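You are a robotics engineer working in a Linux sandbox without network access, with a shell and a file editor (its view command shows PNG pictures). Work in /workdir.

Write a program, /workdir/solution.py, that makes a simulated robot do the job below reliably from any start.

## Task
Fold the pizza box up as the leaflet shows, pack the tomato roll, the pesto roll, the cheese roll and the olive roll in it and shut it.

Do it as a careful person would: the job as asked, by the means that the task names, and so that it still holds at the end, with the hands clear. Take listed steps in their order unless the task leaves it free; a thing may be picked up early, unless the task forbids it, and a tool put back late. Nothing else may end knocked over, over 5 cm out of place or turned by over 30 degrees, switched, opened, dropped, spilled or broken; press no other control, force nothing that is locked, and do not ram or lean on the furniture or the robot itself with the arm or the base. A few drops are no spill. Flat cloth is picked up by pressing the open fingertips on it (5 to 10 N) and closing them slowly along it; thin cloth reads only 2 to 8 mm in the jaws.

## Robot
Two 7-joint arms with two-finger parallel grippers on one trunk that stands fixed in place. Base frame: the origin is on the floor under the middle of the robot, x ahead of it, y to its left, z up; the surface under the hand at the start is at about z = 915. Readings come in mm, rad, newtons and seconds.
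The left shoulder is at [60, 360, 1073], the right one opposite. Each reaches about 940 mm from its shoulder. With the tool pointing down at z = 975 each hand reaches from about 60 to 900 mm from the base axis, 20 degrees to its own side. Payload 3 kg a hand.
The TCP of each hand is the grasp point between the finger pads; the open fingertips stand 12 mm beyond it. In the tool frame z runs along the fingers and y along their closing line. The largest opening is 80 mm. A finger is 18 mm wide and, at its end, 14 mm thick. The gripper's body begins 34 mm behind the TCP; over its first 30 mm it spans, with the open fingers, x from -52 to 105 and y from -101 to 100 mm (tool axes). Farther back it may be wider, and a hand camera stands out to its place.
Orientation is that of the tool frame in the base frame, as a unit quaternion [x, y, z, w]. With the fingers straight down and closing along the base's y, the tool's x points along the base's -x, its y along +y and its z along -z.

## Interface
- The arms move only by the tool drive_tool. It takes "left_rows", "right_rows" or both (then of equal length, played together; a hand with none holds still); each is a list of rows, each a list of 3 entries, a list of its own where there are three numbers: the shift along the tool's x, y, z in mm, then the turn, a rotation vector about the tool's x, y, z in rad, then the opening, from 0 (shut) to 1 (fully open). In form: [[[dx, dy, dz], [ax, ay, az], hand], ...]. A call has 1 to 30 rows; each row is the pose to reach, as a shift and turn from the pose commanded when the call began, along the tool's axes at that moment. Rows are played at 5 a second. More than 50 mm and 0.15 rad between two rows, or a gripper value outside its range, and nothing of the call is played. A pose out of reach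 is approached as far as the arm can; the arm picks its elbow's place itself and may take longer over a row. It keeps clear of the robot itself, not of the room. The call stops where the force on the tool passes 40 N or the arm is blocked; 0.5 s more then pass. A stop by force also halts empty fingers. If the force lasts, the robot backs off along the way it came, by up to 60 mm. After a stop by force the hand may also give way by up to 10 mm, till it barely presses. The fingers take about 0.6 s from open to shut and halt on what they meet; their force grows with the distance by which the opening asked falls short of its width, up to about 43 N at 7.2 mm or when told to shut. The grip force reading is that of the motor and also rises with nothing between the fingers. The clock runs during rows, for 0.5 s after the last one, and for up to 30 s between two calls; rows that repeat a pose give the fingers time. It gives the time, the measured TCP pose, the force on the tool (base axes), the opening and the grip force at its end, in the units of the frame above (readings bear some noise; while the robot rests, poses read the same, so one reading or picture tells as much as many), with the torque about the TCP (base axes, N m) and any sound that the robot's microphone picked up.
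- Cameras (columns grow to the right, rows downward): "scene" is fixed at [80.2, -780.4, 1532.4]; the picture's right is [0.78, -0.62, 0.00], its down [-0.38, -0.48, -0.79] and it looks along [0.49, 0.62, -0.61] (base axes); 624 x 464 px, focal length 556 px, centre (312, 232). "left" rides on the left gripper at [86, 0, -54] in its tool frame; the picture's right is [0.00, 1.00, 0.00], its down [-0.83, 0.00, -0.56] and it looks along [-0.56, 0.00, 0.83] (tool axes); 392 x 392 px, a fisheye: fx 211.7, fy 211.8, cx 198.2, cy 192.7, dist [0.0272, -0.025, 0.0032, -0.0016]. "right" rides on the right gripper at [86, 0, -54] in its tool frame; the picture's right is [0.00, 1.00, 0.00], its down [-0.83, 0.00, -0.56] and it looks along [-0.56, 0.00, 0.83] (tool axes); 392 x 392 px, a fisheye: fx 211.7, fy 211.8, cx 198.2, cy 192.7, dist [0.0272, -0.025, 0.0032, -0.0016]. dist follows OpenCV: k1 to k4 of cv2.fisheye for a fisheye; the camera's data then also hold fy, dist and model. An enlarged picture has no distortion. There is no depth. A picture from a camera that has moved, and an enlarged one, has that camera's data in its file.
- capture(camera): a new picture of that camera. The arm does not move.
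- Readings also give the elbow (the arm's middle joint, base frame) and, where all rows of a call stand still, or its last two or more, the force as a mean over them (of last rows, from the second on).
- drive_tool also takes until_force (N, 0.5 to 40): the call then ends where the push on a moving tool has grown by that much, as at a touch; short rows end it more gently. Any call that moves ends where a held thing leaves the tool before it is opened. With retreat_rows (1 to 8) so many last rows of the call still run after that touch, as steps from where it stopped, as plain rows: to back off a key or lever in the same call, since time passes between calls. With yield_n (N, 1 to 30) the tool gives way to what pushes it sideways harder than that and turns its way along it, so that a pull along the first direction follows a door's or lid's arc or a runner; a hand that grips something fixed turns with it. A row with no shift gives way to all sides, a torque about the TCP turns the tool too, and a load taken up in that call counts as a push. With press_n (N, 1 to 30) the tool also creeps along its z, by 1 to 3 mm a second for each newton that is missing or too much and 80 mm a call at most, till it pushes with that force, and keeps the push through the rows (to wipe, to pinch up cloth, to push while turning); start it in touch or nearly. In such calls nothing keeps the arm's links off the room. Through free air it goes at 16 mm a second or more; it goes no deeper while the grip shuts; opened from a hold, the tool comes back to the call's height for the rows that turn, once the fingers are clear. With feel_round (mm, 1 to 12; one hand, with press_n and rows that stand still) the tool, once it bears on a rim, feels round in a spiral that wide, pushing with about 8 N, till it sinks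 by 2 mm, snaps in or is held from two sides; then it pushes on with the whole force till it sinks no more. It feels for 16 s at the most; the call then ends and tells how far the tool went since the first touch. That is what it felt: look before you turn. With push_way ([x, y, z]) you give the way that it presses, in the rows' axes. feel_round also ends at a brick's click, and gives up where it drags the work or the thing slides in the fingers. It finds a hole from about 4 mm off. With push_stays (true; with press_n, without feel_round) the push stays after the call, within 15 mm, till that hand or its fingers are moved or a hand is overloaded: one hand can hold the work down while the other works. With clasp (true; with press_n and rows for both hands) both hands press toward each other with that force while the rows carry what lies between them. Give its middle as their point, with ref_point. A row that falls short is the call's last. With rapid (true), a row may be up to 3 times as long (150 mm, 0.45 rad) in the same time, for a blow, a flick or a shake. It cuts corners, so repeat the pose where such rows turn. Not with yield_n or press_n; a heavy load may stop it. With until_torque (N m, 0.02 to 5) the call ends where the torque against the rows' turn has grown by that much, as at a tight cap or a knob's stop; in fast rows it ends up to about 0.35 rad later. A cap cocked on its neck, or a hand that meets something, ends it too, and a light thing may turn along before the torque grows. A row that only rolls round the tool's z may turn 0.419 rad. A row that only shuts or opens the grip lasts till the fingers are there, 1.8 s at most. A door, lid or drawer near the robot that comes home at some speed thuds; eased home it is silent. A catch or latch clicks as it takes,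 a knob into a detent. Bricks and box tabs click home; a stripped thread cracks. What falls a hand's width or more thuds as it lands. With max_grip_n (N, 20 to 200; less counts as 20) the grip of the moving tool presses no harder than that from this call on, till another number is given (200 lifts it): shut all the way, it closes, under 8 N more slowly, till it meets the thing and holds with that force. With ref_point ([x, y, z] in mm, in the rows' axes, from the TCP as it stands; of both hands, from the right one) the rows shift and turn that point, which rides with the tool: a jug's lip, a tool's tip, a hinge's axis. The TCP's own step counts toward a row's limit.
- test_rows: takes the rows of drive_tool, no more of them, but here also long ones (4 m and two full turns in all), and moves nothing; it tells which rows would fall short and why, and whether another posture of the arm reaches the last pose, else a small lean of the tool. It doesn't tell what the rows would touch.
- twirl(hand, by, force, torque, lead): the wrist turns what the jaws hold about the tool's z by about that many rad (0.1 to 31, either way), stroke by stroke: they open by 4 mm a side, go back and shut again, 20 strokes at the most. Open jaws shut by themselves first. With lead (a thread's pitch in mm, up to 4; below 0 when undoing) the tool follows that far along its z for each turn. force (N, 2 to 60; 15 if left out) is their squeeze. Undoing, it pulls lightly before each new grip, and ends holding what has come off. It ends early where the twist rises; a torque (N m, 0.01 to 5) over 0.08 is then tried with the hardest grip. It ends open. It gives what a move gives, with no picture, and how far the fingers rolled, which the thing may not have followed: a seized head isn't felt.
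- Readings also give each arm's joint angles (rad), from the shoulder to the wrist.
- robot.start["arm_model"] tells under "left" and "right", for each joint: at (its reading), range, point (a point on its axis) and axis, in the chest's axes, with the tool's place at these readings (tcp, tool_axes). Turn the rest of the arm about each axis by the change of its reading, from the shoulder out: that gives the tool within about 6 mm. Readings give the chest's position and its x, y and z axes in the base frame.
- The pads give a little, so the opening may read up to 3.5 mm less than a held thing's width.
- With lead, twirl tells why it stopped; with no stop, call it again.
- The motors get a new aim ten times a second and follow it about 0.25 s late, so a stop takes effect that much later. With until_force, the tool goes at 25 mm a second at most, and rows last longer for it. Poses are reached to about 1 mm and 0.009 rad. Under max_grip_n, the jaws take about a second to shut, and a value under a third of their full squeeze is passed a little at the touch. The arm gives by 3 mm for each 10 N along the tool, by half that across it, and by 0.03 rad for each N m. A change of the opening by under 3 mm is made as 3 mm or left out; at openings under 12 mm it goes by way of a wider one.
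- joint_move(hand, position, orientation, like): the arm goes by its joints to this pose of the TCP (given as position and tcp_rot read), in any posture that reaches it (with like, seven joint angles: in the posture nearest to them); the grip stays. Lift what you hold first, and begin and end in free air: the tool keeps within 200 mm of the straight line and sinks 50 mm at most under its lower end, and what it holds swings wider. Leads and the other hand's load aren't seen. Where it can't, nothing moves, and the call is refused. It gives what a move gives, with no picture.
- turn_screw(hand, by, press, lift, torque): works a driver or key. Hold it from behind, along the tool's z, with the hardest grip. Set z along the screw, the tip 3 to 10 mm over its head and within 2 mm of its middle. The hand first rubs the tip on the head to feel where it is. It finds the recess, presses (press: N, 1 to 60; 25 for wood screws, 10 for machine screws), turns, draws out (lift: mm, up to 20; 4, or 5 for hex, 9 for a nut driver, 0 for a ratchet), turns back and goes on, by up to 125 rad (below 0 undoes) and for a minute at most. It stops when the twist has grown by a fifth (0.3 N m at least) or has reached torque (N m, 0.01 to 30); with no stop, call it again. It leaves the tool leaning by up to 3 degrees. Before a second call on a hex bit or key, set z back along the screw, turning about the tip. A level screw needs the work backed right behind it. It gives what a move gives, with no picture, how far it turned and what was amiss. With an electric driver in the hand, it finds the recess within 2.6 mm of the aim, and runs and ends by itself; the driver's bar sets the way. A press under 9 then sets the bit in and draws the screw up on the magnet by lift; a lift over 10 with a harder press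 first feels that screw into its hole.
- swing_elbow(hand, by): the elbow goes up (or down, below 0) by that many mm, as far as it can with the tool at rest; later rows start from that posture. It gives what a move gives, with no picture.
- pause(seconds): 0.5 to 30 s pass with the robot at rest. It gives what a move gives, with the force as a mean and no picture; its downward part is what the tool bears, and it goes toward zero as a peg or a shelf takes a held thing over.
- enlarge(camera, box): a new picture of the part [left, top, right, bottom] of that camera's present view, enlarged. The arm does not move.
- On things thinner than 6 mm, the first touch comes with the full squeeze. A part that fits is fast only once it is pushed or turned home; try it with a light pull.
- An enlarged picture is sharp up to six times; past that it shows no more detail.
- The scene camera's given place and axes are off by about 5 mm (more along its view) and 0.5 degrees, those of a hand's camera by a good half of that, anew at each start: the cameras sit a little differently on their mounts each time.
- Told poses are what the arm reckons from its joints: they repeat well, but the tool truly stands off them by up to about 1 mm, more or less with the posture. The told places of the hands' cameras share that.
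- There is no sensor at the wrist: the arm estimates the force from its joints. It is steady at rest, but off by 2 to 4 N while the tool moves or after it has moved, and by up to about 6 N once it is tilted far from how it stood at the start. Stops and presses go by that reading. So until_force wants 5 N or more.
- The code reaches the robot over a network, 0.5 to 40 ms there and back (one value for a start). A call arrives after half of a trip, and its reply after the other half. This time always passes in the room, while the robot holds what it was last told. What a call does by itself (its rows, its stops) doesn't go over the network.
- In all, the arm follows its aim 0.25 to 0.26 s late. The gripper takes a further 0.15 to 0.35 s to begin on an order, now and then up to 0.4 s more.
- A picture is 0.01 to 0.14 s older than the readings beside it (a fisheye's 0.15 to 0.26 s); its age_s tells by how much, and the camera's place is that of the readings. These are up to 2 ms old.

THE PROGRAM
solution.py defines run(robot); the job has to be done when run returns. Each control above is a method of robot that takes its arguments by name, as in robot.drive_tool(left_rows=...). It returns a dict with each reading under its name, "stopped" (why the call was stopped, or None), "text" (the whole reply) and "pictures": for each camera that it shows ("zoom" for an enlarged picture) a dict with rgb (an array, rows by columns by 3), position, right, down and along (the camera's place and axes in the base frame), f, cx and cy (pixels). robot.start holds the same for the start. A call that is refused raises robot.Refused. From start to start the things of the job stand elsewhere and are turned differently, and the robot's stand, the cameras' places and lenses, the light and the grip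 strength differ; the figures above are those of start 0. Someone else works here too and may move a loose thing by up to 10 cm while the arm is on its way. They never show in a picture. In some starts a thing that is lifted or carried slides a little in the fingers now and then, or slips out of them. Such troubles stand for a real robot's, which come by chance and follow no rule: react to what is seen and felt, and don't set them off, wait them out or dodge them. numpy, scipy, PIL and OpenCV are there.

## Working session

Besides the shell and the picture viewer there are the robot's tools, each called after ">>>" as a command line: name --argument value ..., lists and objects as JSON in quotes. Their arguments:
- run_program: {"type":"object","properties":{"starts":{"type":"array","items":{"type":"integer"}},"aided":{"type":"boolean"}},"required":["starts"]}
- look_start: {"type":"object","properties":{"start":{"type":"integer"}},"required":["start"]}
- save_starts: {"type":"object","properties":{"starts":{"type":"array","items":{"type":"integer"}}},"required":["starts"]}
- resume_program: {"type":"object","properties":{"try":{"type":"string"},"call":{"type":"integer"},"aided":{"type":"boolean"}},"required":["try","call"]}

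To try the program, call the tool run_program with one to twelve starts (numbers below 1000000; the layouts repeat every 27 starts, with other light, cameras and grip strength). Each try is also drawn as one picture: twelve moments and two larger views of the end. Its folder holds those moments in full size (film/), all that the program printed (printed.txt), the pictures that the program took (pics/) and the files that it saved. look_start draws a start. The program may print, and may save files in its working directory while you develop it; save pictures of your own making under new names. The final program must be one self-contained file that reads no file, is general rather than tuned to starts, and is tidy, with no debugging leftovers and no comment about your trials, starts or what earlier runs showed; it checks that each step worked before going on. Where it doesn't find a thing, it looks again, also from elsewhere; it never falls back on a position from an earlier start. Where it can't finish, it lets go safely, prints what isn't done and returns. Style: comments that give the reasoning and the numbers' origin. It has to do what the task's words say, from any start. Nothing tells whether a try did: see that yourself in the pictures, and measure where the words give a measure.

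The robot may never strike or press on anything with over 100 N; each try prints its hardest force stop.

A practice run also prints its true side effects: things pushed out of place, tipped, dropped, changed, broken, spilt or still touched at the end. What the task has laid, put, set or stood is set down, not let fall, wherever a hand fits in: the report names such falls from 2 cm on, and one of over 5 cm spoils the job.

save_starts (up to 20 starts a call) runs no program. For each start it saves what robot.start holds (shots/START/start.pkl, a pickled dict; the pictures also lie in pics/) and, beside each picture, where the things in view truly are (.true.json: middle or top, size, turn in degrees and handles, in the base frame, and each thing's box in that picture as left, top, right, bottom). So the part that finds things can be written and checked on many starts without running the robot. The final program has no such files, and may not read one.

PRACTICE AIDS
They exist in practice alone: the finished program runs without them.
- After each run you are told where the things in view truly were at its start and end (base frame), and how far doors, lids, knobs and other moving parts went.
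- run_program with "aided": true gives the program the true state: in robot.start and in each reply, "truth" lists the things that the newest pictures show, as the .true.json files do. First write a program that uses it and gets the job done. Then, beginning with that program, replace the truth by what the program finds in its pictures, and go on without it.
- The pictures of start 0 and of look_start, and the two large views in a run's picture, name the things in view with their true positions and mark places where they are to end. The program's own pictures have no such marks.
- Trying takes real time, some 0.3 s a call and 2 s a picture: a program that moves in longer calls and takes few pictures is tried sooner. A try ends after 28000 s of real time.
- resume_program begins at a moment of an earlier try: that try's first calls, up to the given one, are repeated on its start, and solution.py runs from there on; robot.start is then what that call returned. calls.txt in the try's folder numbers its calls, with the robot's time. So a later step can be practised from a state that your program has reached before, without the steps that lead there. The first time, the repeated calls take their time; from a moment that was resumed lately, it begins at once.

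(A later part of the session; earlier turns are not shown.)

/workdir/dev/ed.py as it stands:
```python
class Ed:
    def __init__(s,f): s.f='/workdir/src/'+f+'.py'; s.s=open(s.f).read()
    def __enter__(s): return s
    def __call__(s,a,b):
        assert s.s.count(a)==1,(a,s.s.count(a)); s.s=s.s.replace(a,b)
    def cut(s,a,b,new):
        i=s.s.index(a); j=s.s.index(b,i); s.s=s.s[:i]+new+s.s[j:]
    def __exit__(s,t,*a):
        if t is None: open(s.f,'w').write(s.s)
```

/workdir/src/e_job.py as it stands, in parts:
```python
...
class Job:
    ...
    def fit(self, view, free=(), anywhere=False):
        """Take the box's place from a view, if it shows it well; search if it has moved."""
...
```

```bash
cd /workdir && sed -n 1,400p src/e_job.py
```

```text
# ----------------------------------------------------------------------- poses at the box

NEAR_CREASE = np.array([SIDE, 0, MID])
FAR_CREASE = np.array([-SIDE, 0, MID])
FRONT_CREASE = np.array([0, -END, MID])
BACK_CREASE = np.array([0, END, MID])
BALANCE = 60.0    # v of the flat blank's centre of weight


def side_grip(hand, angle, v, slant, gap, depth=24):
    """The near side, which stands at `angle`, held by its faces `depth` mm from its crease.
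    The slant, in the side's own plane, keeps the wrist away from the other hand."""
    u, z = NEAR_CREASE[::2] + depth * ray(angle)
    heading = -90 if hand == "left" else 90
    return Pose([u, v, z], turn(Y, 90 - angle) @ turn(X, slant) @ down(heading), gap)


def far_side_push(angle):
    """Shut fingers behind the far side: first under its edge, then, from upright on, on its face."""
    out, z = NEAR_CREASE[::2] + (47.5 if angle < 90 else 36) * ray(angle) + MID * ray(angle - 90)
    return Pose([-out - HALF, -15, z - 11 * (angle < 90)], down(180), 0)


def ear_axes(s, t, angle):
    """The outer face's normal and the direction of an ear on an upright side."""
    cos, sin = ray(angle)
    return np.array([s * cos, t * sin, 0]), np.array([-s * sin, t * cos, 0])


def far_ear_push(t, angle, side_angle, off=0):
    """One pad of the open hand on a far ear, low down: pushed high up, the ear would lever the
    side over and jam its own corner on the floor.  The hand turns with it up to 90 degrees."""
    height, heading = 8 + 7 * ray(min(angle, 90))[1], min(angle, 90)
    normal, along = ear_axes(FAR, t, angle)
    root = np.array([-SIDE - height / np.tan(np.radians(side_angle)), t * EAR, height])
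    pad = root + 36 * along + (MID + HALF * ray(angle - heading)[1] + off) * normal
    closing = ear_axes(FAR, t, heading)[0]
    lean = turn(np.cross(Z, closing), 9 * (1 - heading / 90))
    return Pose(pad - OPEN / 2 * lean @ closing, lean @ down(90 - t * heading), OPEN)


def near_ear_push(t, angle, side_angle, off=0):
    """The same for a near ear, by the edge of the shut fingers, which leaves the holding hand room."""
    heading = min(angle, 100)
    normal, along = ear_axes(NEAR, t, angle)
    root = np.array([SIDE + 30 / np.tan(np.radians(side_angle)), t * EAR,
                     12 + 7 * ray(min(angle, 90))[1]])
    tip = root + 38 * along + (MID + ray(angle - heading) @ [HALF, 18] + off) * normal
    return Pose(tip, down(t * heading) @ turn(Y, -9), 0)


def frontward(angle):
    """(v, z) direction of a panel that has been folded up from the front by `angle`."""
    return ray(angle) * [-1, 1]


def inner_wall_point(bend, distance):
    """(v, z) on the inner wall's outer face, with the front wall upright and the two creases
    above it bent by `bend` together."""
    return (FRONT_CREASE[1:] + WALL * frontward(90) + WALL_TOP * frontward(90 + bend / 2)
            + distance * frontward(90 + bend) + MID * frontward(bend))


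FRONT_U = 30.0    # the left hand works the front wall this far off its middle, to spare reach


def front_finger(point, gap, behind):
    """The left hand upright, with the point `behind` the pad of its lid-side finger at (v, z)."""
    return Pose([FRONT_U, point[0] - gap / 2 - behind, point[1]], down(), gap)


def front_grip(gap, z=20):
    """Astride the finished front wall, which is 9 mm thick."""
    return Pose([FRONT_U, -88.5, z], down(), gap)


WALL_PUSH = Pose([0, -86, 58], down(), 0)    # 5 mm over the front wall


def hook(out, crease, inner, outer):
    """The open hand astride a crease of the lid that lies `crease` mm along the way `out`.
    `inner` is where the back corner of one fingertip is, on the lid, and `outer` where the pad's
    corner of the other is, both as (out from the crease, z).  The pads stand proud of the
    fingers, so that the outer one's upper ledge can take an edge along."""
    inner, outer = np.array(inner, float), np.array(outer, float)
    across = unit(outer - inner)
    gap = np.linalg.norm(outer - inner) - FINGER
    distance, z = outer - across * gap / 2
    middle, heading = (240 * Y, -90) if out[0] else (0 * Y, 0)    # of a wing's straight part
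    roll = turn(np.cross(out, Z), np.degrees(np.arctan2(across[1], across[0])))
    return Pose(middle + out * (crease + distance) + z * Z, roll @ down(heading), min(OPEN, gap))


def hook_on(name, inner, outer):
    return hook(*PANELS[name][1:3], inner, outer)


# The hook's two corners, from under a flat wing to where that is bent to 156 degrees.
HOOK_STROKE = [((-67.5, 4), outer) for outer in
               ((25, 4), (16.5, 10), (6.5, 16), (-3.5, 22), (-13.5, 24), (-21.5, 20), (-25.5, 16))]


def hook_approach(name, angle):
    """The hook's way down, on which its inner finger takes the lid along from that angle."""
    end = hook_on(name, (-47, 39), (43, 8))
    radius = np.linalg.norm((end.tip - BACK_CREASE)[1:])
    way = [Pose(np.r_[end.tip[0], BACK_CREASE[1:] + radius * ray(a + 8)],
                turn(X, min(15, a / 2)) @ end.axes, OPEN) for a in span(angle, 15, 10)]
    return [way[0].shifted(z=45), *way, end]


def hook_reach(name, angle):
    way = hook_approach(name, angle)
    return [way[0], way[-1], hook_on(name, *HOOK_STROKE[0]), hook_on(name, *HOOK_STROKE[-2])]


def lid_end_hook(angle):
    """The outer pad's ledge under the flap's end, with the back wall and lid raised by `angle`."""
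    across = ray(np.interp(angle, [0, 20, 45, 97], [-19, 0, 0, -42]))
    edge = (BACK_CREASE[1:] + np.interp(angle, [45, 97], [248, 240]) * ray(angle)
            + MID * ray(angle - 90))
    outer = edge - np.interp(angle, [55, 80], [18, 0]) * across[::-1] * [-1, 1]
    return hook(Y, 0, outer - (OPEN + FINGER) * across, outer)


def edges_on(point, lean):
    """Both open fingertips side by side, with their lid-side edges (for a lean to the front)
    or their front edges (for a negative one) at (v, z)."""
    return Pose(np.r_[0, point] - np.sign(lean) * HALF * np.r_[0, ray(lean)],
                turn(X, lean) @ down(90), OPEN)


def behind_lid(angle):
    """Fingertips behind the lid's end, where it rises at `angle` in line with the back wall."""
    return edges_on(BACK_CREASE[1:] + (WALL + LID) * ray(angle) + MID * ray(angle - 90)
                    - 18 * ray(max(angle, 60)), -30)


def on_lid(wall_angle, slope, distance):
    """(v, z) on the lid's outer face; `slope` is 0 for a shut lid and 90 for an upright one."""
    return (BACK_CREASE[1:] + WALL * ray(wall_angle) + distance * frontward(slope)
            + MID * frontward(slope + 90))


def in_file(point, lean=30, behind=0):
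    """The open fingers one behind the other, leaning back, with the point `behind` the front
    finger's pad at (v, z)."""
    return Pose(np.r_[0, point + (OPEN / 2 + behind) * ray(-lean)], turn(X, -lean) @ down(), OPEN)


def lid_pinch(slope):
    """The front finger on the lid, with the other's pad behind the back wall."""
    return in_file(np.array([END + MID, 32.4]) + OPEN * frontward(13 + slope), 13 + slope)


def front_stop():
    """The left fingertips against the front wall, so that the box can't slide off."""
    return edges_on((-END - MID, 46), 60)


PLACES = 33.0 * np.array([(FAR, BACK), (NEAR, BACK), (FAR, FRONT), (NEAR, FRONT)])


def at_roll(place, z, heading, gap=64):
    return Pose(np.r_[place, z], down(heading), gap)


# ------------------------------------------------------------------------------- the job

class Job:
    def __init__(self, robot):
        self.robot, self.arms = robot, Arms(robot)
        self.cameras = {hand: Camera.of(robot.start["pictures"][hand]) for hand in SHOULDERS}
        self.box = None        # the box's frame
        self.angles = {}       # its creases, as far as they are known
        self.counter = None    # a frame on the counter's edge
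        self.room = {}         # v in that frame where the free counter ends, at FRONT and BACK
        self.holder = None     # the hand that holds the box

    def move(self, **orders):
        return self.arms.move(self.box, **orders)

    def at(self, hand):
        return self.arms.pose(hand, self.box)

    # -- looking

    def picture(self, hand):
        return View(self.robot.capture(camera=hand)["pictures"][hand], self.cameras[hand])

    def overlook(self, hand, u, v, height=270, heading=0):
        """A pose with the camera over (u, v), from where it sees 18 degrees back and 48 ahead,
        or as near to that as the arm reaches."""
        pose = Pose(np.array([u, v, height]) - down(heading) @ CAMERA, down(heading), OPEN)
        while stretch(hand, self.box, pose) > STRETCH[1] - 5:
            pose = pose.shifted(*10 * unit(self.box.from_room(SHOULDERS[hand]) - pose.tip)[:2])
        return pose

    def look(self, hand, pose):
        """A picture from there, once the arm has settled: pictures are a quarter second old."""
        self.move(**{hand: [pose]}, hold=2)
        self.arms.settle(hand)
        return self.picture(hand)

    def fit(self, view, free=(), anywhere=False):
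        """Take the box's place from a view, if it shows it well; search if it has moved."""
        def good(fit):
            return fit.share > 0.6 and fit.doubt < 2.5

        fit = fit_box([view], self.box, self.angles, free)
        if anywhere or fit.share < 0.75:
            reach, yaws = (320, span(-176, 180, 4)) if anywhere else (120, span(-32, 32, 4))
            guess = search_box(view, self.box, self.angles, reach, yaws)
            fit = max(fit, fit_box([view], guess, self.angles, free), key=lambda f: f.share)
        self.last_fit = fit
        if good(fit):
            self.box, self.angles = fit.frame, fit.angles
        return good(fit)

    def locate(self, hand, u, v, height=270, heading=0, free=()):
        """Find the box from above (u, v), or else from a little higher or farther out."""
        for du, dz in (0, 0), (-30, 40), (60, 20):
            view = self.look(hand, self.overlook(hand, u + du, v, height + dz, heading))
            if self.fit(view, free):
                return view
        raise Trouble("the box doesn't show in the shape and place that it should have")

    def gauge(self, view, name, first, last):
        return gauge_crease(view, self.box, self.angles, name, span(first, last, 3))

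    def calibrate(self, hand, viewpoints):
        """The camera sits some 3 mm off its told place, which is more than the folds allow.
        Views of the flat blank with the hand turned between them tell the two apart."""
        for _ in range(3):
            views = [self.locate(hand, *viewpoint) for viewpoint in viewpoints]
            fit = fit_box(views, self.box, {}, calibrate=True)
            self.last_fit = fit
            if fit.share > 0.8 and np.all(np.abs(fit.mount) < 5 * MOUNT_ERROR):
                self.cameras[hand].mount[:], self.box = fit.mount, fit.frame
                return views
        raise Trouble(f"the {hand} camera's views of the blank don't agree")

    def survey(self):
        """Find the blank, the counter's edge and how much of the counter is free along it."""
        self.box = Frame(*self.arms.aim["right"].tip[:2], 180).moved(-80, 0)
        pictures = self.robot.start["pictures"]
        if not any(self.fit(View(pictures[h], self.cameras[h]), anywhere=True)
                   for h in ("right", "left")):
            for u, v in (120, 0), (120, 200), (0, 100), (120, -150):
                if self.fit(self.look("right", self.overlook("right", u, v, 320)), anywhere=True):
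                    break
            else:
                raise Trouble("no flat pizza box is to be seen")
        if abs(wrap(self.box.yaw - 180)) > 60:
            raise Trouble("the blank doesn't lie with its lid to the right")
        self.calibrate("right", [(70, 30, 280, -10), (0, 170, 280, 80), (90, 130, 280, 0)])
        for u in 130, 220, 310, 60:
            self.counter = find_counter(self.look("right", self.overlook("right", u, 60)), self.box)
            if self.counter:
                return
        raise Trouble("the counter's edge isn't to be seen")

    def measure_room(self, view, way):
        start = self.counter.from_room(self.box.to_room([0, 365 if way == BACK else -207, 0]))[1]
        self.room[way] = free_run(view, self.counter, start, way)

    # -- moving the box about

    def place(self, depth, along):
        """The box square to the counter's edge, its middle `depth` behind it."""
        return self.counter.moved(-depth, along)

    def best_place(self, front, back, left=(), right=(), depths=(60, 270)):
        """Where along the counter the box has `front` and `back` mm free either side of its
        middle and the hands reach these poses; of such places, the one nearest to the present
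        one that has the near wall just on the counter."""
        here = self.counter.from_room(self.box.to_room([0, 0, 0]))[1]
        first = self.room[FRONT] + front
        places = [(depth, along) for depth in span(*depths, 10)
                  for along in span(first, max(first, self.room[BACK] - back), 8)]
        return self.place(*min(places, key=lambda p: abs(p[0] - 90) + 0.7 * abs(p[1] - here) + 20 * (
            strain("left", self.place(*p), left) + strain("right", self.place(*p), right))))

    def slide_to(self, place):
        """The holding hand slides the box there, unless that is no way at all."""
        if np.hypot(place.x - self.box.x, place.y - self.box.y) < 9:
            return False
        grip, self.box = self.at(self.holder), place
        self.move(**{self.holder: [grip]}, step=20, swing=0.05)
        return True

    def grasp(self, hand, pose, thickness):
        """Shut the fingers and check that card of that thickness is between them."""
        self.move(**{hand: [pose.opened(0)]}, hold=3)
        if not thickness - 2 < self.arms.width(hand) < thickness + 2.5:
            raise Trouble(f"the {hand} hand has shut to {self.arms.width(hand)} mm on the box")
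        self.holder = hand

    def drag_blank(self, u, v):
        """Press on the base and draw it along by (u, v) in the counter's axes.  The fingers
        creep by a third, which is allowed for up to 25 mm."""
        way = self.box.axes.T @ self.counter.axes @ [u, v, 0]
        way *= 1 + min(0.4, 25 / np.linalg.norm(way))
        press = Pose(np.array([0, 20, 4]) - 0.2 * way, down(), OPEN)
        self.move(right=[press.shifted(z=50), press.shifted(z=7)], step=30)
        self.move(right=[press], step=3)
        self.move(right=[press], hold=4, press_n=10, push_stays=True)
        self.move(right=[press.shifted(*way)], step=10, press_n=10)
        self.move(right=[press.shifted(*way).shifted(z=50)])

    def square_blank(self, skew):
        """A pressed blank won't turn, so two fingertips push back the end that is nearer the
        robot.  It then turns about a point on the other side of its centre of weight, at
        158 mm (its radius of gyration) squared over the push's arm."""
        edge, v, gap = (WING + FLAP, 240, 56) if skew < 0 else (134, -78, 66)
        pivot = np.array([0, BALANCE - 158 ** 2 / (v - BALANCE), 0])
        push = Pose([edge + HALF, v, 0.7], down(), gap)
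        self.move(right=[push.shifted(10, z=60), push.shifted(10, z=10)], step=30)
        self.move(right=[push.shifted(10)], step=3)
        self.move(right=[push.turned(Z, -a, pivot) for a in span(0, skew, 2)], step=7)
        end = push.turned(Z, -skew, pivot)
        self.move(right=[end.shifted(5, z=3), end.shifted(5, z=60)], step=30)
        self.box = self.box.moved(0, pivot[1], -skew).moved(0, -pivot[1])

    def bring_to_edge(self):
        """A flat card can't be pinched off the counter, so its near side has to overhang."""
        along = self.counter.from_room(self.box.to_room([0, BALANCE, 0]))[1]
        for _ in range(12):
            view = self.locate("right", 70, 110)
            if self.counter.from_room(view.place()[0])[0] < 5:    # else the counter's front shows
                self.counter = find_counter(view, self.box) or self.counter
            skew = wrap(self.box.yaw - self.counter.yaw)
            square = abs(skew) < 3.5
            # The crease is to be 10 mm out where the left hand grips it; a skew blank stays
            # farther in till it is turned.
            point, depth = (-65, SIDE - 10) if square else (BALANCE, SIDE - 10 + 1.2 * abs(skew))
            u, v, _ = self.counter.from_room(self.box.to_room([0, point, 0]))
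            u, v = -depth - u, along + point - BALANCE - v
            if np.hypot(u, v / 2) > (6 if square else 45):
                self.drag_blank(u, v)
                self.box = Frame(*(self.box[:2] + (self.counter.axes @ [u, v, 0])[:2]), self.box.yaw)
            elif not square:
                self.square_blank(skew)
            else:
                return
        raise Trouble("the blank hasn't come to the counter's edge")

    # -- the sides and their ears

    def take_near_side(self):
        self.measure_room(self.look("right", self.overlook("right", 30, 350)), BACK)
        views = self.calibrate("left", [(70, -90, 250, 15), (20, -170, 250, -70)])
        self.measure_room(views[0], FRONT)
        # Square to the edge, the left forearm would have to be where the trunk is.
        slant = np.clip((-60 - self.box.y) / 6, 0, 28)
        grip = side_grip("left", 0, -65, slant, 28)
        self.move(left=[Pose([180, -200, 200], side_grip("left", 45, 0, slant, 0).axes, 28),
                        grip.shifted(56)])
        self.locate("right", 70, 130)
        # The right hand holds the far side down, so that the closing fingers can't shove it.
        press = Pose([-100, 95, 6], turn(X, -18) @ down(180), 0)
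        self.move(right=[Pose([-40, 110, 150], down(90), 0), press.shifted(z=50), press.shifted(z=9)])
        self.move(right=[press], step=4)
        self.move(right=[press], hold=3, press_n=20, push_stays=True)
        self.move(left=[grip], step=15)
        self.grasp("left", grip, 2 * MID)

    def start_far_side(self):
        """Lift the base to 50 degrees against the pressed far side, which then keeps about 27:
        enough for a fingertip to get under it."""
        grip = self.at("left")

        def lifted(angle, side_angle):
            return grip.turned(-Y, side_angle - angle, NEAR_CREASE).turned(-Y, angle, FAR_CREASE)

        self.move(left=[lifted(a, a) for a in span(5, 50, 5)], step=20, hold=10)
        self.move(left=[lifted(a, max(a, 12)) for a in span(40, 0, 10)], step=30, hold=3)
        self.move(right=[self.at("right").shifted(z=55), Pose([-40, 110, 170], down(90), OPEN)])
        self.angles.update({("side", NEAR): 12, ("side", FAR): 25, ("wing", FAR): 10})
        view = self.locate("right", 20, 150, 230, 20, free=[("side", FAR)])
        self.gauge(view, ("side", FAR), 0, 50)

    def fold_far_side(self):
        """To 146 degrees, from which it springs back to a little over 80."""
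        self.slide_to(self.best_place(214, 365, right=[far_ear_push(FRONT, 0, 84, 16)],
                                      depths=(40, SIDE - 10)))
        start = far_side_push(20).shifted(-10)
        self.move(right=[Pose([-60, 60, 150], down(100), 0), start.shifted(z=80)])
        self.move(right=[start], step=20)
        self.move(right=[far_side_push(a) for a in [*span(20, 60, 6), 68, 76, *span(85, 146, 9)]],
                  step=8, hold=20)
        self.move(right=[far_side_push(a) for a in (120, 100, 85, 70)]
                  + [Pose([-125, -15, 90], down(180), 0), Pose([-60, 60, 170], down(100), OPEN)],
                  step=25)
        self.angles["side", FAR] = 82
        view = self.locate("right", -20, 110, 220, 50, free=[("side", FAR)])
        self.gauge(view, ("side", FAR), 40, 110)

    def fold_ear(self, hand, s, t):
        """To 127 degrees, from which it springs back to about 70."""
```

```bash
cd /workdir && sed -n 400,760p src/e_job.py; cat dev/dbg.py dev/mk.py dev/l.sh
```

```text
        """To 127 degrees, from which it springs back to about 70."""
        push, side_angle = far_ear_push if s == FAR else near_ear_push, self.angles["side", s]
        start, end = push(t, 0, side_angle, off=16), push(t, 55, side_angle)
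        self.move(**{hand: [start.shifted(z=90), start]})
        self.move(**{hand: [push(t, a, side_angle) for a in span(0, 127.5, 7.5)]},
                  step=14, swing=0.14, hold=12)
        self.move(**{hand: [push(t, a, side_angle) for a in span(113, 55, 14.5)]
                     + [end.shifted(z=80)]}, step=30, swing=0.14)
        self.angles["ear", s, t] = 70

    def fold_far_ears(self):
        for t in FRONT, BACK:
            self.fold_ear("right", FAR, t)
        view = self.locate("right", 0, 100, 220, 30)
        for t in FRONT, BACK:
            self.gauge(view, ("ear", FAR, t), 0, 110)

    def set_near_side(self, *angles, **orders):
        """The holding hand takes the near side through these angles."""
        grip, now = self.at(self.holder), self.angles["side", NEAR]
        self.move(**{self.holder: [grip.turned(-Y, a - now, NEAR_CREASE) for a in angles]}, **orders)
        self.angles["side", NEAR] = angles[-1]

    def fold_near_side(self):
        self.move(right=[self.overlook("right", 30, 260, 230)])
        self.set_near_side(26, 40, 53, 66, step=25)
        self.slide_to(self.best_place(
            214, 365, left=[near_ear_push(FRONT, a, 80) for a in (0, 70, 127)],
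            right=[side_grip("right", 80, 58, -25, 0), side_grip("right", 80, -45, -5, 0),
                   near_ear_push(BACK, 0, 80, 16)]))
        self.set_near_side(78, 89, 100, step=25, hold=8)
        self.set_near_side(90, 80)
        self.locate("right", 70, 170, 230)
        self.fold_ear("right", NEAR, BACK)
        view = self.locate("right", 90, 170, 220)
        self.gauge(view, ("ear", NEAR, BACK), 0, 110)

    def let_go_of_near_side(self):
        """Open wide: the side springs out by 20 degrees and would take the box along."""
        hand, self.holder = self.holder, None
        grip = self.at(hand).opened(56)
        self.move(**{hand: [grip]}, hold=3)
        self.move(**{hand: [grip.shifted(*-50 * grip.axes[:, 2])]})
        self.angles["side", NEAR] = 60

    def hold_near_side(self, v, slant):
        """The right hand's shutting fingers stand the side up at 80 degrees again."""
        grip = side_grip("right", 80, v, slant, 56)
        self.move(right=[grip.shifted(*-60 * grip.axes[:, 2])])
        self.move(right=[grip.shifted(z=-5)], step=20)    # the pad rises with the side
        self.move(right=[grip.opened(gap).shifted(z=(8 - gap) / 7) for gap in span(44, 8, 6)])
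        self.grasp("right", grip, 2 * MID)
        self.angles["side", NEAR] = 80

    def look_at_front(self, free=()):
        return self.locate("left", 50, -170, 230, -30, free)

    def fold_last_ear(self):
        self.let_go_of_near_side()
        self.look_at_front([("side", NEAR)])
        self.hold_near_side(58, -25)
        self.look_at_front()
        self.fold_ear("left", NEAR, FRONT)
        view = self.look_at_front()
        for s in NEAR, FAR:
            self.gauge(view, ("ear", s, FRONT), 0, 110)

    # -- the front wall

    def start_front_wall(self):
        """Stand the box on its front wall at 55 degrees; that then keeps about 26.  The pads
        bear only 0.35 N m, so for this the side is held near the front."""
        self.move(left=[self.overlook("left", 100, -480, 300, -60)])
        self.let_go_of_near_side()
        self.hold_near_side(-45, -5)
        grip = self.at("right")
        way = [grip.turned(X, a, FRONT_CREASE).shifted(z=min(1, a / 20)) for a in span(0, 55, 5)]
        self.move(right=way, hold=10)
        self.move(right=way[::-1], step=30)
        self.let_go_of_near_side()
        self.hold_near_side(58, -25)
        self.angles["front"] = 26
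        self.look_at_front(["front"])

    def roll_over(self):
        """Raise the front wall, bend the inner wall over the ears and pinch it down."""
        self.slide_to(self.best_place(150, 365, left=[front_grip(0, 80), WALL_PUSH.shifted(z=17)],
                                      right=[side_grip("right", 80, 58, -25, 0)]))
        self.look_at_front(["front"])
        gap = 50

        def raising(angle):    # steered by its end, the wall can't overshoot and sweep the ears in
            v, z = FRONT_CREASE[1:] + (WALL + WALL_TOP + INNER) * frontward(angle) - [MID, 11]
            return front_finger((v, max(z, 28)), gap, FINGER)

        def pinching(bend, distance):    # the other finger comes up to the front wall meanwhile
            v, z = inner_wall_point(bend, distance)
            return front_finger((v, z), v + END + 2 + max(0, 120 - bend) / 5, 0)

        start = raising(self.angles["front"]).shifted(v=-14)
        self.move(left=[start.shifted(z=80), start])
        self.move(left=[raising(a) for a in span(self.angles["front"], 74, 6)], step=12)
        self.set_near_side(90)
        self.move(left=[raising(a) for a in (80, 86, 90)], step=12, hold=3)
        self.move(left=[front_finger(inner_wall_point(b, 37 + max(0, b - 60) / 3), gap, FINGER)
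                        for b in span(10, 90, 10)], step=8, hold=1)
        way = [pinching(b, np.interp(b, [90, 120, 152], [32, 33, 38])) for b in span(96, 152, 8)]
        # The tabs drag over the base before they snap through, so the hand eases up meanwhile.
        z = way[-1].tip[2]
        way += [front_grip(gap, z + 0.6 * i).shifted(v=max(0, gap - 10) / 2)
                for i, gap in enumerate((22, 18, 14, 10, 0), 1)]
        for pose in way:
            self.move(left=[pose], hold=1, may_stop=GAVE_WAY)
        self.grasp("left", front_grip(0, z - 1), 3 * 2 * MID)
        self.angles.update({"front": 90, "top": 81, "inner": 99, ("side", NEAR): 89,
                            ("side", FAR): 89, ("ear", NEAR, FRONT): 90, ("ear", FAR, FRONT): 90})

    def seat_tabs(self):
        """A push on the wall's top clicks both tabs home in their slots."""
        top = WALL_PUSH
        self.holder = "right"
        self.move(left=[self.at("left").opened(32)], hold=2)
        self.move(left=[front_grip(32, 70), top.shifted(z=12)], hold=1)
        self.move(left=[top], step=10, hold=2)
        self.move(left=[top.shifted(z=-14)], step=5, until_force=12, may_stop=TOUCHED)
        self.clicked = "click" in self.arms.reading["text"]
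        self.move(left=[top.shifted(z=17)])

    def hold_front_wall(self):
        self.move(left=[front_grip(32, 75)], hold=2)
        self.move(left=[front_grip(32)], step=20)
        self.grasp("left", front_grip(0), 3 * 2 * MID)
        grip = self.at("right").opened(40)
        self.move(right=[grip], hold=3)
        self.move(right=[grip.shifted(z=70)])

    # -- the back wall and the lid

    def pinch_back_ear(self, s):
        """The back wall can't sweep in an ear that stands at 70 degrees: it would lift it by its
        corner.  Pinched against its side, to 152 degrees, the ear keeps a right angle."""
        def astride(u, v, gap, z=12):    # leaning away from the other wrist
            return Pose([s * u, v, z], down(90 - 17.5 * s) @ turn(Y, -10), gap)

        self.move(right=[astride(74, 122, 46, 80), astride(74, 122, 46)], step=30)
        self.move(right=[astride(74, 65, 46)], step=8)
        self.move(right=[astride(76, 63, 36)] * 3 + [astride(77.5, 61.5, 28)] * 3
                  + [astride(78, 61, 22)], hold=20)
        self.move(right=[astride(74, 65, 46)], hold=2)
        self.move(right=[astride(74, 115, 46), astride(74, 115, 46, 80)], step=20)
        self.angles["ear", s, BACK] = 89

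    def pinch_back_ears(self):
        self.slide_to(self.best_place(118, 480, left=[front_grip(0)], right=hook_reach(("wing", FAR), 55),
                                      depths=(60, 170)))
        self.locate("right", 60, 200, 250, 30)
        for s in NEAR, FAR:
            self.pinch_back_ear(s)
        view = self.locate("right", 60, 200, 250, 30)
        for s in NEAR, FAR:
            self.gauge(view, ("ear", s, BACK), 30, 130)

    def tipped(self, *angles):
        """The left hand's grip with the box tipped onto its front crease, which lifts the lid's end."""
        return [self.level_grip.turned(X, a, FRONT_CREASE - MID * (Y + Z)) for a in angles]

    def raise_back_wall(self):
        self.level_grip = self.at("left")
        start = hook(Y, LID_END + FLAP, (-83, 39), (7, 8))
        self.move(left=self.tipped(8), right=[start.shifted(z=120)], step=30)
        self.move(right=[start], step=25)
        self.move(right=[lid_end_hook(6)], step=8)
        self.move(left=self.tipped(7, 5, 3, 1, 0), right=[lid_end_hook(a) for a in span(9, 21, 3)])
        self.move(right=[lid_end_hook(a) for a in (26, 32, 38, *span(45, 97, 6.5))], hold=12)
        self.move(right=[lid_end_hook(a) for a in span(91, 45, 6.6)] + [lid_end_hook(45).shifted(z=70)])
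        self.angles["back"] = 48
        self.locate("right", 120, 200, 340, 0, free=["back"])

    def fold_on_lid(self, name, stroke):
        """One finger presses the lid flat; the other takes the panel's edge up on its pad's ledge
        and, closing, bends it through that much of the hook's stroke."""
        start = max(25, self.angles["back"] + 7)
        if self.slide_to(self.best_place(118, 480, left=[front_grip(0)], right=hook_reach(name, start),
                                         depths=(60, 170 if name == ("wing", FAR) else 250))):
            self.locate("right", 70, 240, 260, 20)
        self.level_grip = self.at("left")
        way = hook_approach(name, start)
        self.move(left=self.tipped(10), right=way[:2])
        self.move(right=way[1:], step=25)
        self.move(right=[hook_on(name, (-65, 39), (25, 8))], step=6)
        self.move(left=self.tipped(0), hold=1)
        flat = hook_on(name, *HOOK_STROKE[0])
        self.move(right=[hook_on(name, (-67, 28), (25, 6)), hook_on(name, (-67.5, 16), (25, 5)),
                         hook_on(name, (-67.5, 8), (25, 4)), flat], step=5)
        press = dict(press_n=20, push_stays=True)
        self.move(right=[flat], hold=5, **press)
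        # The jaws only make steps of 3 mm or more, so they get a new order every other row.
        corners = np.array([outer for _, outer in HOOK_STROKE])
        way = [hook_on(name, HOOK_STROKE[0][0], [np.interp(t, range(len(corners)), c) for c in corners.T])
               for t in np.linspace(0, stroke, 2 * int(2.5 * stroke) + 1)]

        def stairs(poses):
            return [pose.opened(poses[i | 1].gap) for i, pose in enumerate(poses)]

        self.move(right=stairs(way[1:]), **press)
        self.move(right=way[-1:], hold=14, **press)
        self.move(right=stairs(way[-2:-14:-1]), **press)
        off = self.at("right")
        outer = [np.interp(stroke * (1 - 6 / int(2.5 * stroke)), range(len(corners)), c) for c in corners.T]
        off = hook_on(name, (-67.5, 17), np.add(outer, [8, 12]))
        off = off.opened(min(OPEN, off.gap + 16))
        self.move(right=[off] + [off.turned(X, a, BACK_CREASE)._replace(axes=turn(X, a / 2) @ off.axes)
                                 for a in (10, 20)], step=30)
        self.angles.update({"back": 0, name: 56 if name == "flap" else 90})
        view = self.locate("right", 70, 240, 260, 20)
        self.gauge(view, name, 10, 130)

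    def fold_lid(self):
        self.fold_on_lid(("wing", FAR), 6)
        self.fold_on_lid(("wing", NEAR), 6)
        self.fold_on_lid("flap", 2.8)

    def raise_lid(self):
        """Pressing the lid flat has undone the back wall's fold; this makes it good."""
        self.level_grip = self.at("left")
        start = behind_lid(21).shifted(v=35, z=-5)
        self.move(left=self.tipped(15), right=[start.shifted(z=90), start], step=30)
        self.move(right=[behind_lid(21)], step=10)
        self.move(left=self.tipped(0), hold=1)
        self.move(right=[behind_lid(a) for a in span(27, 98.5, 6.5)], hold=12)
        end = behind_lid(45)
        self.move(right=[behind_lid(a) for a in span(91, 45, 6.6)]
                  + [end.shifted(v=30), end.shifted(v=60, z=100)])
        self.angles["back"] = 35
        self.locate("right", 120, 200, 340, 0, free=["back"])

    # -- the rolls

    def set_box_down(self):
        self.slide_to(self.best_place(
            118, 440, left=[front_stop()] + [at_roll(place, 10, 0) for place in PLACES],
            right=[behind_lid(21), behind_lid(80), lid_pinch(11)], depths=(60, 160)))
        self.move(left=[self.at("left").opened(32)], hold=2)
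        self.move(left=[self.at("left").shifted(z=90)])
        self.holder = None
        self.locate("right", 120, 150, 340, 0, free=["back"])
        self.rest("right")

    def rest(self, hand):
        """Out of the other hand's way."""
        self.move(**{hand: [self.overlook(hand, 150, 420 if hand == "right" else -520, 330)]})

    def rolls_outside(self):
        """The rolls that lie outside the box, in its frame."""
        tin = self.box.from_room(self.counter.to_room([-120, self.room[FRONT] - 100, 0]))
        view = self.look("left", self.overlook("left", tin[0] + 70, tin[1], 280))
        return find_rolls(view, self.box.to_room(tin), 170)

    def pack(self):
        rolls = self.rolls_outside()
        if len(rolls) < 4:
            raise Trouble("rolls")
        rolls = rolls[:4]
        _, order = linear_sum_assignment([[np.linalg.norm(r.hue - hue) for r in rolls]
                                          for hue in FILLINGS.values()])
        spots = [self.box.from_room([*rolls[i].place, TABLE])[:2] for i in order]

        def effort(hand, spot, place):
            return (hand == "right") + strain(hand, self.box, [at_roll(spot, 11, 0), at_roll(place, 11, 0)])

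        _, places = linear_sum_assignment([[min(effort(h, spot, place) for h in SHOULDERS)
                                            for place in PLACES] for spot in spots])
        last = "left"
        for spot, place in zip(spots, PLACES[places]):
            hand = min(SHOULDERS, key=lambda h: effort(h, spot, place))
            if hand != last:
                self.rest(last)
            last = hand
            self.pack_roll(hand, spot, place)
        if last == "right":
            self.rest(last)

    def pack_roll(self, hand, spot, place):
        heading = -45 * np.sign(place[0] * place[1])
        self.move(**{hand: [at_roll(spot, 160, heading)]})
        view = self.look(hand, at_roll(spot, 80, heading))
        found = find_rolls(view, self.box.to_room([*spot, 0]), 20)
        if not found:
            raise Trouble("roll gone")
        spot = self.box.from_room([*found[0].place, TABLE])[:2]
        self.last_roll = found[0]
        self.move(**{hand: [at_roll(spot, 45, heading), at_roll(spot, 11, heading)]}, step=20)
        self.move(**{hand: [at_roll(spot, 11, heading, 43.5)]}, hold=5, may_stop=GAVE_WAY)
        self.move(**{hand: [at_roll(spot, 68, heading, 43.5), at_roll(place, 68, heading, 43.5)]}, step=30)
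        self.move(**{hand: [at_roll(place, 30, heading, 43.5)]}, step=20)
        self.move(**{hand: [at_roll(place, 10, heading, 43.5)]}, step=6)
        self.move(**{hand: [at_roll(place, 10, heading, 59)]}, hold=3)
        self.move(**{hand: [at_roll(place, 85, heading, 59)]})
        view = self.look(hand, at_roll(place, 120, heading))
        found = find_rolls(view, self.box.to_room([*place, 0]), 20)
        self.last_roll = found[0] if found else None

    # -- shutting

    def shut(self):
        self.locate("right", 120, 150, 340, 0, free=["back"])
        start = behind_lid(21).shifted(v=25)
        self.move(left=[Pose([0, -130, 150], turn(X, 30) @ down(45), OPEN), edges_on((-115, 100), 60),
                        edges_on((-110, 46), 60)], right=[start.shifted(v=30, z=140), start])
        self.move(left=[front_stop()], step=8)
        self.move(right=[behind_lid(a) for a in span(21, 79.5, 6.5)], step=25)

        def low(wall_angle, slope):
            return edges_on(on_lid(wall_angle, slope, 70), -40)

        self.move(right=[edges_on((131, 176), -40), low(80, 100), low(90, 90)], step=15)
        self.move(right=[low(90, slope) for slope in span(83, 38, 7.5)], step=10, hold=12)
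        self.move(right=[low(90, slope) for slope in span(45, 90, 15)]
                  + [low(70, 110), low(70, 110).shifted(v=110)], step=20)

        def pushing(wall_angle, slope, distance):
            return in_file(on_lid(wall_angle, slope, distance), behind=FINGER)

        def sinking(slope):
            rise = np.tan(np.radians(slope))
            return in_file(np.array([26.7, 51 + 64.8 * rise + max(0, 13 * rise - 7.5)]))

        way = [pushing(a, 155 - a, 64) for a in span(45, 90, 7.5)]
        self.move(right=[way[0].shifted(v=70), way[0]])
        self.move(right=way, step=15)
        self.move(right=[pushing(90, slope, 70) for slope in span(59, 41, 6)] + [sinking(35)], step=8)
        self.move(right=[sinking(slope) for slope in (29, 23, 19)] + [lid_pinch(17)], step=5)

        def on_flap(slope, angle):
            return edges_on(on_lid(90, slope, LID) - MID * frontward(slope + 90)
                            + 15 * frontward(angle - 90) + MID * frontward(angle), 45)

        self.move(left=[edges_on((-118, 48), 60), edges_on((-118, 95), 50), edges_on((-98, 100), 45)],
                  step=25)
        self.move(left=[on_flap(17, a) for a in span(58, -5, 7)], step=3, hold=1)
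        slopes = span(16, 10.6, 0.9)
        self.move(left=[on_flap(slope, -5) for slope in slopes],
                  right=[lid_pinch(slope) for slope in slopes], hold=1)
        self.move(left=[on_flap(10.6, -5).shifted(v=-20, z=2)], step=5)
        self.move(left=[edges_on(point, 55) for point in ((-105, 115), (-62, 115), (-62, 104))], step=20)
        self.move(left=[edges_on((-62, 63), 55)], step=5, until_force=14, may_stop=TOUCHED, hold=10)
        off = lid_pinch(11).shifted(v=15, z=5)
        self.move(left=[edges_on((-62, 90), 55), edges_on((-150, 200), 55)], right=[off, off.shifted(z=200)])
        self.angles.update({"back": 90, "lid": 90, "flap": 90})
        self.locate("right", 70, 60, 260, 0)


STEPS = ["survey", "bring_to_edge", "take_near_side", "start_far_side", "fold_far_side", "fold_far_ears",
         "fold_near_side", "fold_last_ear", "start_front_wall", "roll_over", "seat_tabs", "hold_front_wall",
         "pinch_back_ears", "raise_back_wall", "fold_lid", "raise_lid", "set_box_down", "pack", "shut"]


def run(robot):
    job = Job(robot)
    for step in STEPS:
        getattr(job, step)()


# ===== development harness (not part of the program) =====
import pickle, base64, traceback
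np.set_printoptions(precision=1, suppress=True, linewidth=200)
_log = open('log.txt', 'w')
def L(*a):
    _log.write(' '.join(str(x) for x in a) + '\n'); _log.flush()
def _tn(name):
    if isinstance(name, str):
        return 'pizza box ' + {'front': 'front wall', 'top': 'wall top', 'inner': 'inner wall', 'back': 'back wall', 'lid': 'lid', 'flap': 'lid flap'}[name]
    side = 'right' if name[1] == 1 else 'left'
    return f'pizza box {side} ' + ('side' if name[0] == 'side' else 'lid wing' if name[0] == 'wing' else ('back' if name[2] == 1 else 'front') + ' ear')
class Spy:
    def __init__(s, r, n=0):
        s.r = r; s.n = n; s.start = r.start; s.Refused = r.Refused; s.T = {}; s.t = r.start.get('t', 0)
    def __getattr__(s, k):
        def call(**a):
            s.n += 1
            r = getattr(s.r, k)(**a)
            s.t = r.get('t', s.t)
            if r.get('truth') and r.get('pictures'): s.T = {t['name']: t for t in r['truth']}
            return r
        return call
    def angles(s):
        sh = lambda n: n[10:].replace('right ', 'N').replace('left ', 'F').replace('lid ', '').replace('front ear', 'fe').replace('back ear', 'be').replace(' wall', '').replace('wall ', '')
        return ' '.join(f"{sh(n)}={t['now']:.0f}" for n, t in sorted(s.T.items()) if 'now' in t and n.startswith('pizza') and abs(t['now']) > .5)
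def _err(job, fr=None):
    b = job.robot.T.get('pizza box'); fr = fr or job.box
    if not b: return ''
    d = fr.from_room([*b['centre'][:2], TABLE])
    return f"true-est u {d[0]:.1f} v {d[1]:.1f} yaw {wrap(b['yaw'] - fr.yaw):.1f} tilt {b['tilt']}"
def _wrap(cls, name, after):
    f = getattr(cls, name)
    def g(s, *a, **k):
        r = f(s, *a, **k); after(s, r, *a, **k); return r
    setattr(cls, name, g)
def _fit(s, r, view, free=(), anywhere=False):
    f = s.last_fit
    pickle.dump(dict(lens=dict(view.lens), white=view.white, mount=view.mount.copy(), frame=tuple(f.frame), angles=dict(f.angles), free=free, T=s.robot.T), open(f'v{s.robot.n}.pkl', 'wb'))
    L(f"  #{s.robot.n} fit {'ok' if r else 'BAD'} {np.array(f.frame)} share {f.share:.2f} doubt {f.doubt:.1f}", {k: round(f.angles[k]) for k in free} or '', _err(s, f.frame), '|', s.robot.angles())
_wrap(Job, 'fit', _fit)
_wrap(Job, 'calibrate', lambda s, r, h, v: L('  calib', h, s.cameras[h].mount, f'share {s.last_fit.share:.2f}', _err(s)))
_wrap(Job, 'gauge', lambda s, r, v, name, *a, **k: L('  gauge', name, r, 'true', s.robot.T.get(_tn(name), {}).get('now')))
_wrap(Job, 'measure_room', lambda s, r, v, w: L('  room', w, s.counter.to_room([0, s.room[w], 0]), 'counter', np.array(s.counter)))
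_wrap(Job, 'slide_to', lambda s, r, p: L('  slid to', np.array(p), 'depth', -s.counter.from_room([p.x, p.y, TABLE])[0].round()))
_mv = Job.move
def _move(s, **k):
    hs = [h for h in SHOULDERS if h in k]; aim = {h: k[h][-1] for h in hs}
    who = traceback.extract_stack()[-2]
    try: return _mv(s, **k)
    finally:
        r = s.arms.reading; o = []
        for h in hs:
            m = s.box.from_room(s.arms.measured(h, 0).tip)
            o.append(f"{h[0].upper()} {m} e {m - aim[h].tip} F {s.box.axes.T @ r[h + '_ft_force']} w {r[h + '_gripper_width']} g {r[h + '_grip_force']}")
        x = [l for l in r['text'].split('\n') if l.startswith('heard') or 'reach' in l]
        L(f"    m{s.robot.n} {who.name}:{who.lineno} t{r['t']:.0f}", *o, ('STOP ' + r['stopped'][:110]) if r['stopped'] else '', x or '')
        if TRACE and who.name in TRACE:
            s.robot.capture(camera='scene'); L('      >', s.robot.angles(), _err(s))
Job.move = _move
TRACE = (); RESUME = None; UNTIL = None; SCENE = True
_run = run
def run(robot):
    spy = Spy(robot, RESUME[0] if RESUME else 0); job = Job(spy); steps = STEPS
    if RESUME:
        st = pickle.loads(base64.b64decode(RESUME[2])); steps = STEPS[STEPS.index(RESUME[1]):]
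        aim = st.pop('aim'); job.arms.aim = {h: Pose(*p) for h, p in aim.items()}
        job.__dict__.update(st); job.cameras = {h: Camera(*c) for h, c in job.cameras.items()}; job.box = job.box and Frame(*job.box); job.counter = job.counter and Frame(*job.counter)
    sf = open('states.txt', 'w')
    for step in steps:
        st = {k: (tuple(v) if isinstance(v, Frame) else v) for k, v in job.__dict__.items() if k in ('box', 'counter', 'angles', 'room', 'holder')}
        st['cameras'] = {h: tuple(c) for h, c in job.cameras.items()}
        st['aim'] = {h: tuple(p) for h, p in job.arms.aim.items()}
        sf.write(repr((spy.n, step, base64.b64encode(pickle.dumps(st)).decode())) + '\n'); sf.flush()
        if step == UNTIL: break
        L(f'== {step} call {spy.n} t {spy.t:.0f}')
        try: getattr(job, step)()
        except Exception as e:
            L('FAILED', step, repr(e)[:300], [f'{f.name}:{f.lineno}' for f in traceback.extract_tb(e.__traceback__)][1:])
            print('FAILED', step, repr(e)[:150])
            for c in ('scene', 'left', 'right'): spy.capture(camera=c); L('  ', c, spy.angles(), _err(job))
            return
        if SCENE: spy.capture(camera='scene'); L('  end', spy.angles(), _err(job))
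    print('finished')
# mk.py [clean] [from=RUNDIR:step] [until=step] [trace=a,b] : build solution.py
import sys,ast
s=''.join(open(f'/workdir/src/{f}.py').read().rstrip('\n')+'\n\n\n' for f in('a_model','b_vision','c_things','d_arms','e_job')).rstrip('\n')+'\n'
if 'clean' not in sys.argv:
    s+=open('/workdir/dev/dbg.py').read()
    for a in sys.argv[1:]:
        k,v=a.split('=')
        if k=='from':
            d,st=v.split(':'); r=[x for x in map(ast.literal_eval,open(f'/workdir/runs/{d}/states.txt')) if x[1]==st][0]; s+=f'RESUME={r!r}\n'; print('resume',d,'call',r[0])
        if k=='until': s+=f'UNTIL={v!r}\n'
        if k=='trace': s+=f'TRACE={tuple(v.split(","))!r}\n'
        if k=='scene': s+=f'SCENE={v}\n'
open('/workdir/solution.py','w').write(s); compile(s,'solution.py','exec')
#!/bin/bash
# l.sh RUNDIR [m] : log without moves (m: with moves)
if [ "$2" = m ]; then cat runs/$1/log.txt; else grep -vE '^    m' runs/$1/log.txt; fi | sed -E "s/\.( |\])/\1/g; s/  +/ /g; s/\[ /[/g; s/ \]/]/g; s/true-est/Δ/; s/ tilt 0//" | cut -c1-${3:-200}
```

```bash
cd /workdir && python3 - <<'E'
exec(open('/workdir/dev/ed.py').read())
with Ed('e_job') as e:
    e("return fit.share > 0.6 and fit.doubt < 2.5","return fit.share > 0.5 and fit.doubt < 2.5")
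E
python3 dev/mk.py
```

```text
(no output)
```

>>> run_program --starts '[0]' --aided true

```text
start 0: the program ran to its end; ended at 210 s after 112 calls; force stops 0; side effects: pizza box right side is still touched; picture: runs/047_start0/film.png
truly, at the start (base frame, mm): pizza box middle [628.0, -220.0, 916.0], turned 174.0 degrees; tomato roll middle [637.0, 67.0, 929.0], turned -88.0 degrees; pizza box inside top [627.0, -221.0, 918.0], turned 174.0 degrees; pesto roll middle [634.0, 151.0, 929.0], turned -18.0 degrees; cheese roll middle [553.0, 64.0, 929.0], turned 52.0 degrees; olive roll middle [550.0, 147.0, 929.0], turned 122.0 degrees; pizza box right back ear middle [505.0, -322.0, 916.0], turned to 0.0 degrees (shut 90.0, open 0.0); pizza box right side middle [518.0, -207.0, 916.0], turned to 0.0 degrees (shut 90.0, open 0.0); pizza box back wall middle [615.0, -335.0, 916.0], turned to -0.0 degrees (shut 90.0, open 0.0); pizza box right lid wing middle [502.0, -437.0, 916.0], turned to 0.0 degrees (shut 90.0, open 0.0); pizza box lid middle [603.0, -444.0, 916.0], turned to 0.0 degrees (shut 90.0, open 0.0); pizza box right front ear middle [531.0, -91.0, 916.0], turned to -0.0 degrees (shut 90.0, open 0.0); pizza box left back ear middle [725.0, -346.0, 916.0], turned to 0.0 degrees (shut 90.0, open 0.0); pizza box front wall middle [640.0, -104.0, 916.0], turned to -0.0 degrees (shut 90.0, open 0.0); pizza box left side middle [738.0, -232.0, 916.0], turned to 0.0 degrees (shut 90.0, open 0.0); kitchen scale tare button middle [726.0, 277.0, 934.0], slid to -0.0 (shut 0.0, open 2.0)
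truly, at the end (base frame, mm): pizza box middle [536.0, -221.0, 916.0], turned 178.0 degrees; tomato roll middle [637.0, 67.0, 929.0], turned -88.0 degrees; pizza box inside top [536.0, -222.0, 918.0], turned 178.0 degrees; pesto roll middle [634.0, 151.0, 929.0], turned -18.0 degrees; cheese roll middle [553.0, 64.0, 929.0], turned 52.0 degrees; olive roll middle [550.0, 147.0, 929.0], turned 122.0 degrees; pizza box right side middle [437.0, -216.0, 937.0], turned to 59.0 degrees (shut 90.0, open 0.0); pizza box right front ear middle [465.0, -119.0, 951.0], turned to 68.9 degrees (shut 90.0, open 0.0); pizza box front wall middle [541.0, -105.0, 917.0], turned to 0.0 degrees (shut 90.0, open 0.0); pizza box right back ear middle [454.0, -315.0, 950.0], turned to 68.0 degrees (shut 90.0, open 0.0); pizza box wall top middle [542.0, -78.0, 917.0], turned to -0.0 degrees (shut 90.0, open 0.0); pizza box inner wall middle [543.0, -51.0, 917.0], turned to -0.0 degrees (shut 90.0, open 0.0); pizza box left front ear middle [606.0, -126.0, 947.0], turned to 71.1 degrees (shut 90.0, open 0.0); pizza box back wall middle [531.0, -336.0, 917.0], turned to 0.0 degrees (shut 90.0, open 0.0); pizza box left side middle [629.0, -225.0, 940.0], turned to 74.7 degrees (shut 90.0, open 0.0); dishwasher heat dry button middle [448.0, -317.0, 803.0], slid to -0.0 (shut 0.0, open 2.0)
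truly, parts that move: pizza box right back ear turns from 90 (shut) to 0 (open) degrees: 0 at the start, 0 to 123 on the way, 68 at the end; pizza box right side turns from 90 (shut) to 0 (open) degrees: 0 at the start, -0.2 to 98.7 on the way, 59 at the end; pizza box back wall turns from 90 (shut) to 0 (open) degrees: -0 at the start, -0.2 to 7.1 on the way, 0 at the end; pizza box right lid wing turns from 90 (shut) to 0 (open) degrees: 0 at the start, -0.4 to 0 on the way, -0.1 at the end; pizza box lid turns from 90 (shut) to 0 (open) degrees: 0 at the start, -0.1 to 1.9 on the way, 0 at the end; pizza box right front ear turns from 90 (shut) to 0 (open) degrees: -0 at the start, -0 to 124.6 on the way, 68.9 at the end; pizza box left back ear turns from 90 (shut) to 0 (open) degrees: 0 at the start, -1.2 to 124.9 on the way, 68.8 at the end; pizza box front wall turns from 90 (shut) to 0 (open) degrees: -0 at the start, -0 to 0.2 on the way, 0 at the end
FAILED start_front_wall Trouble('the right hand has shut to 9.0 mm on the box')
```

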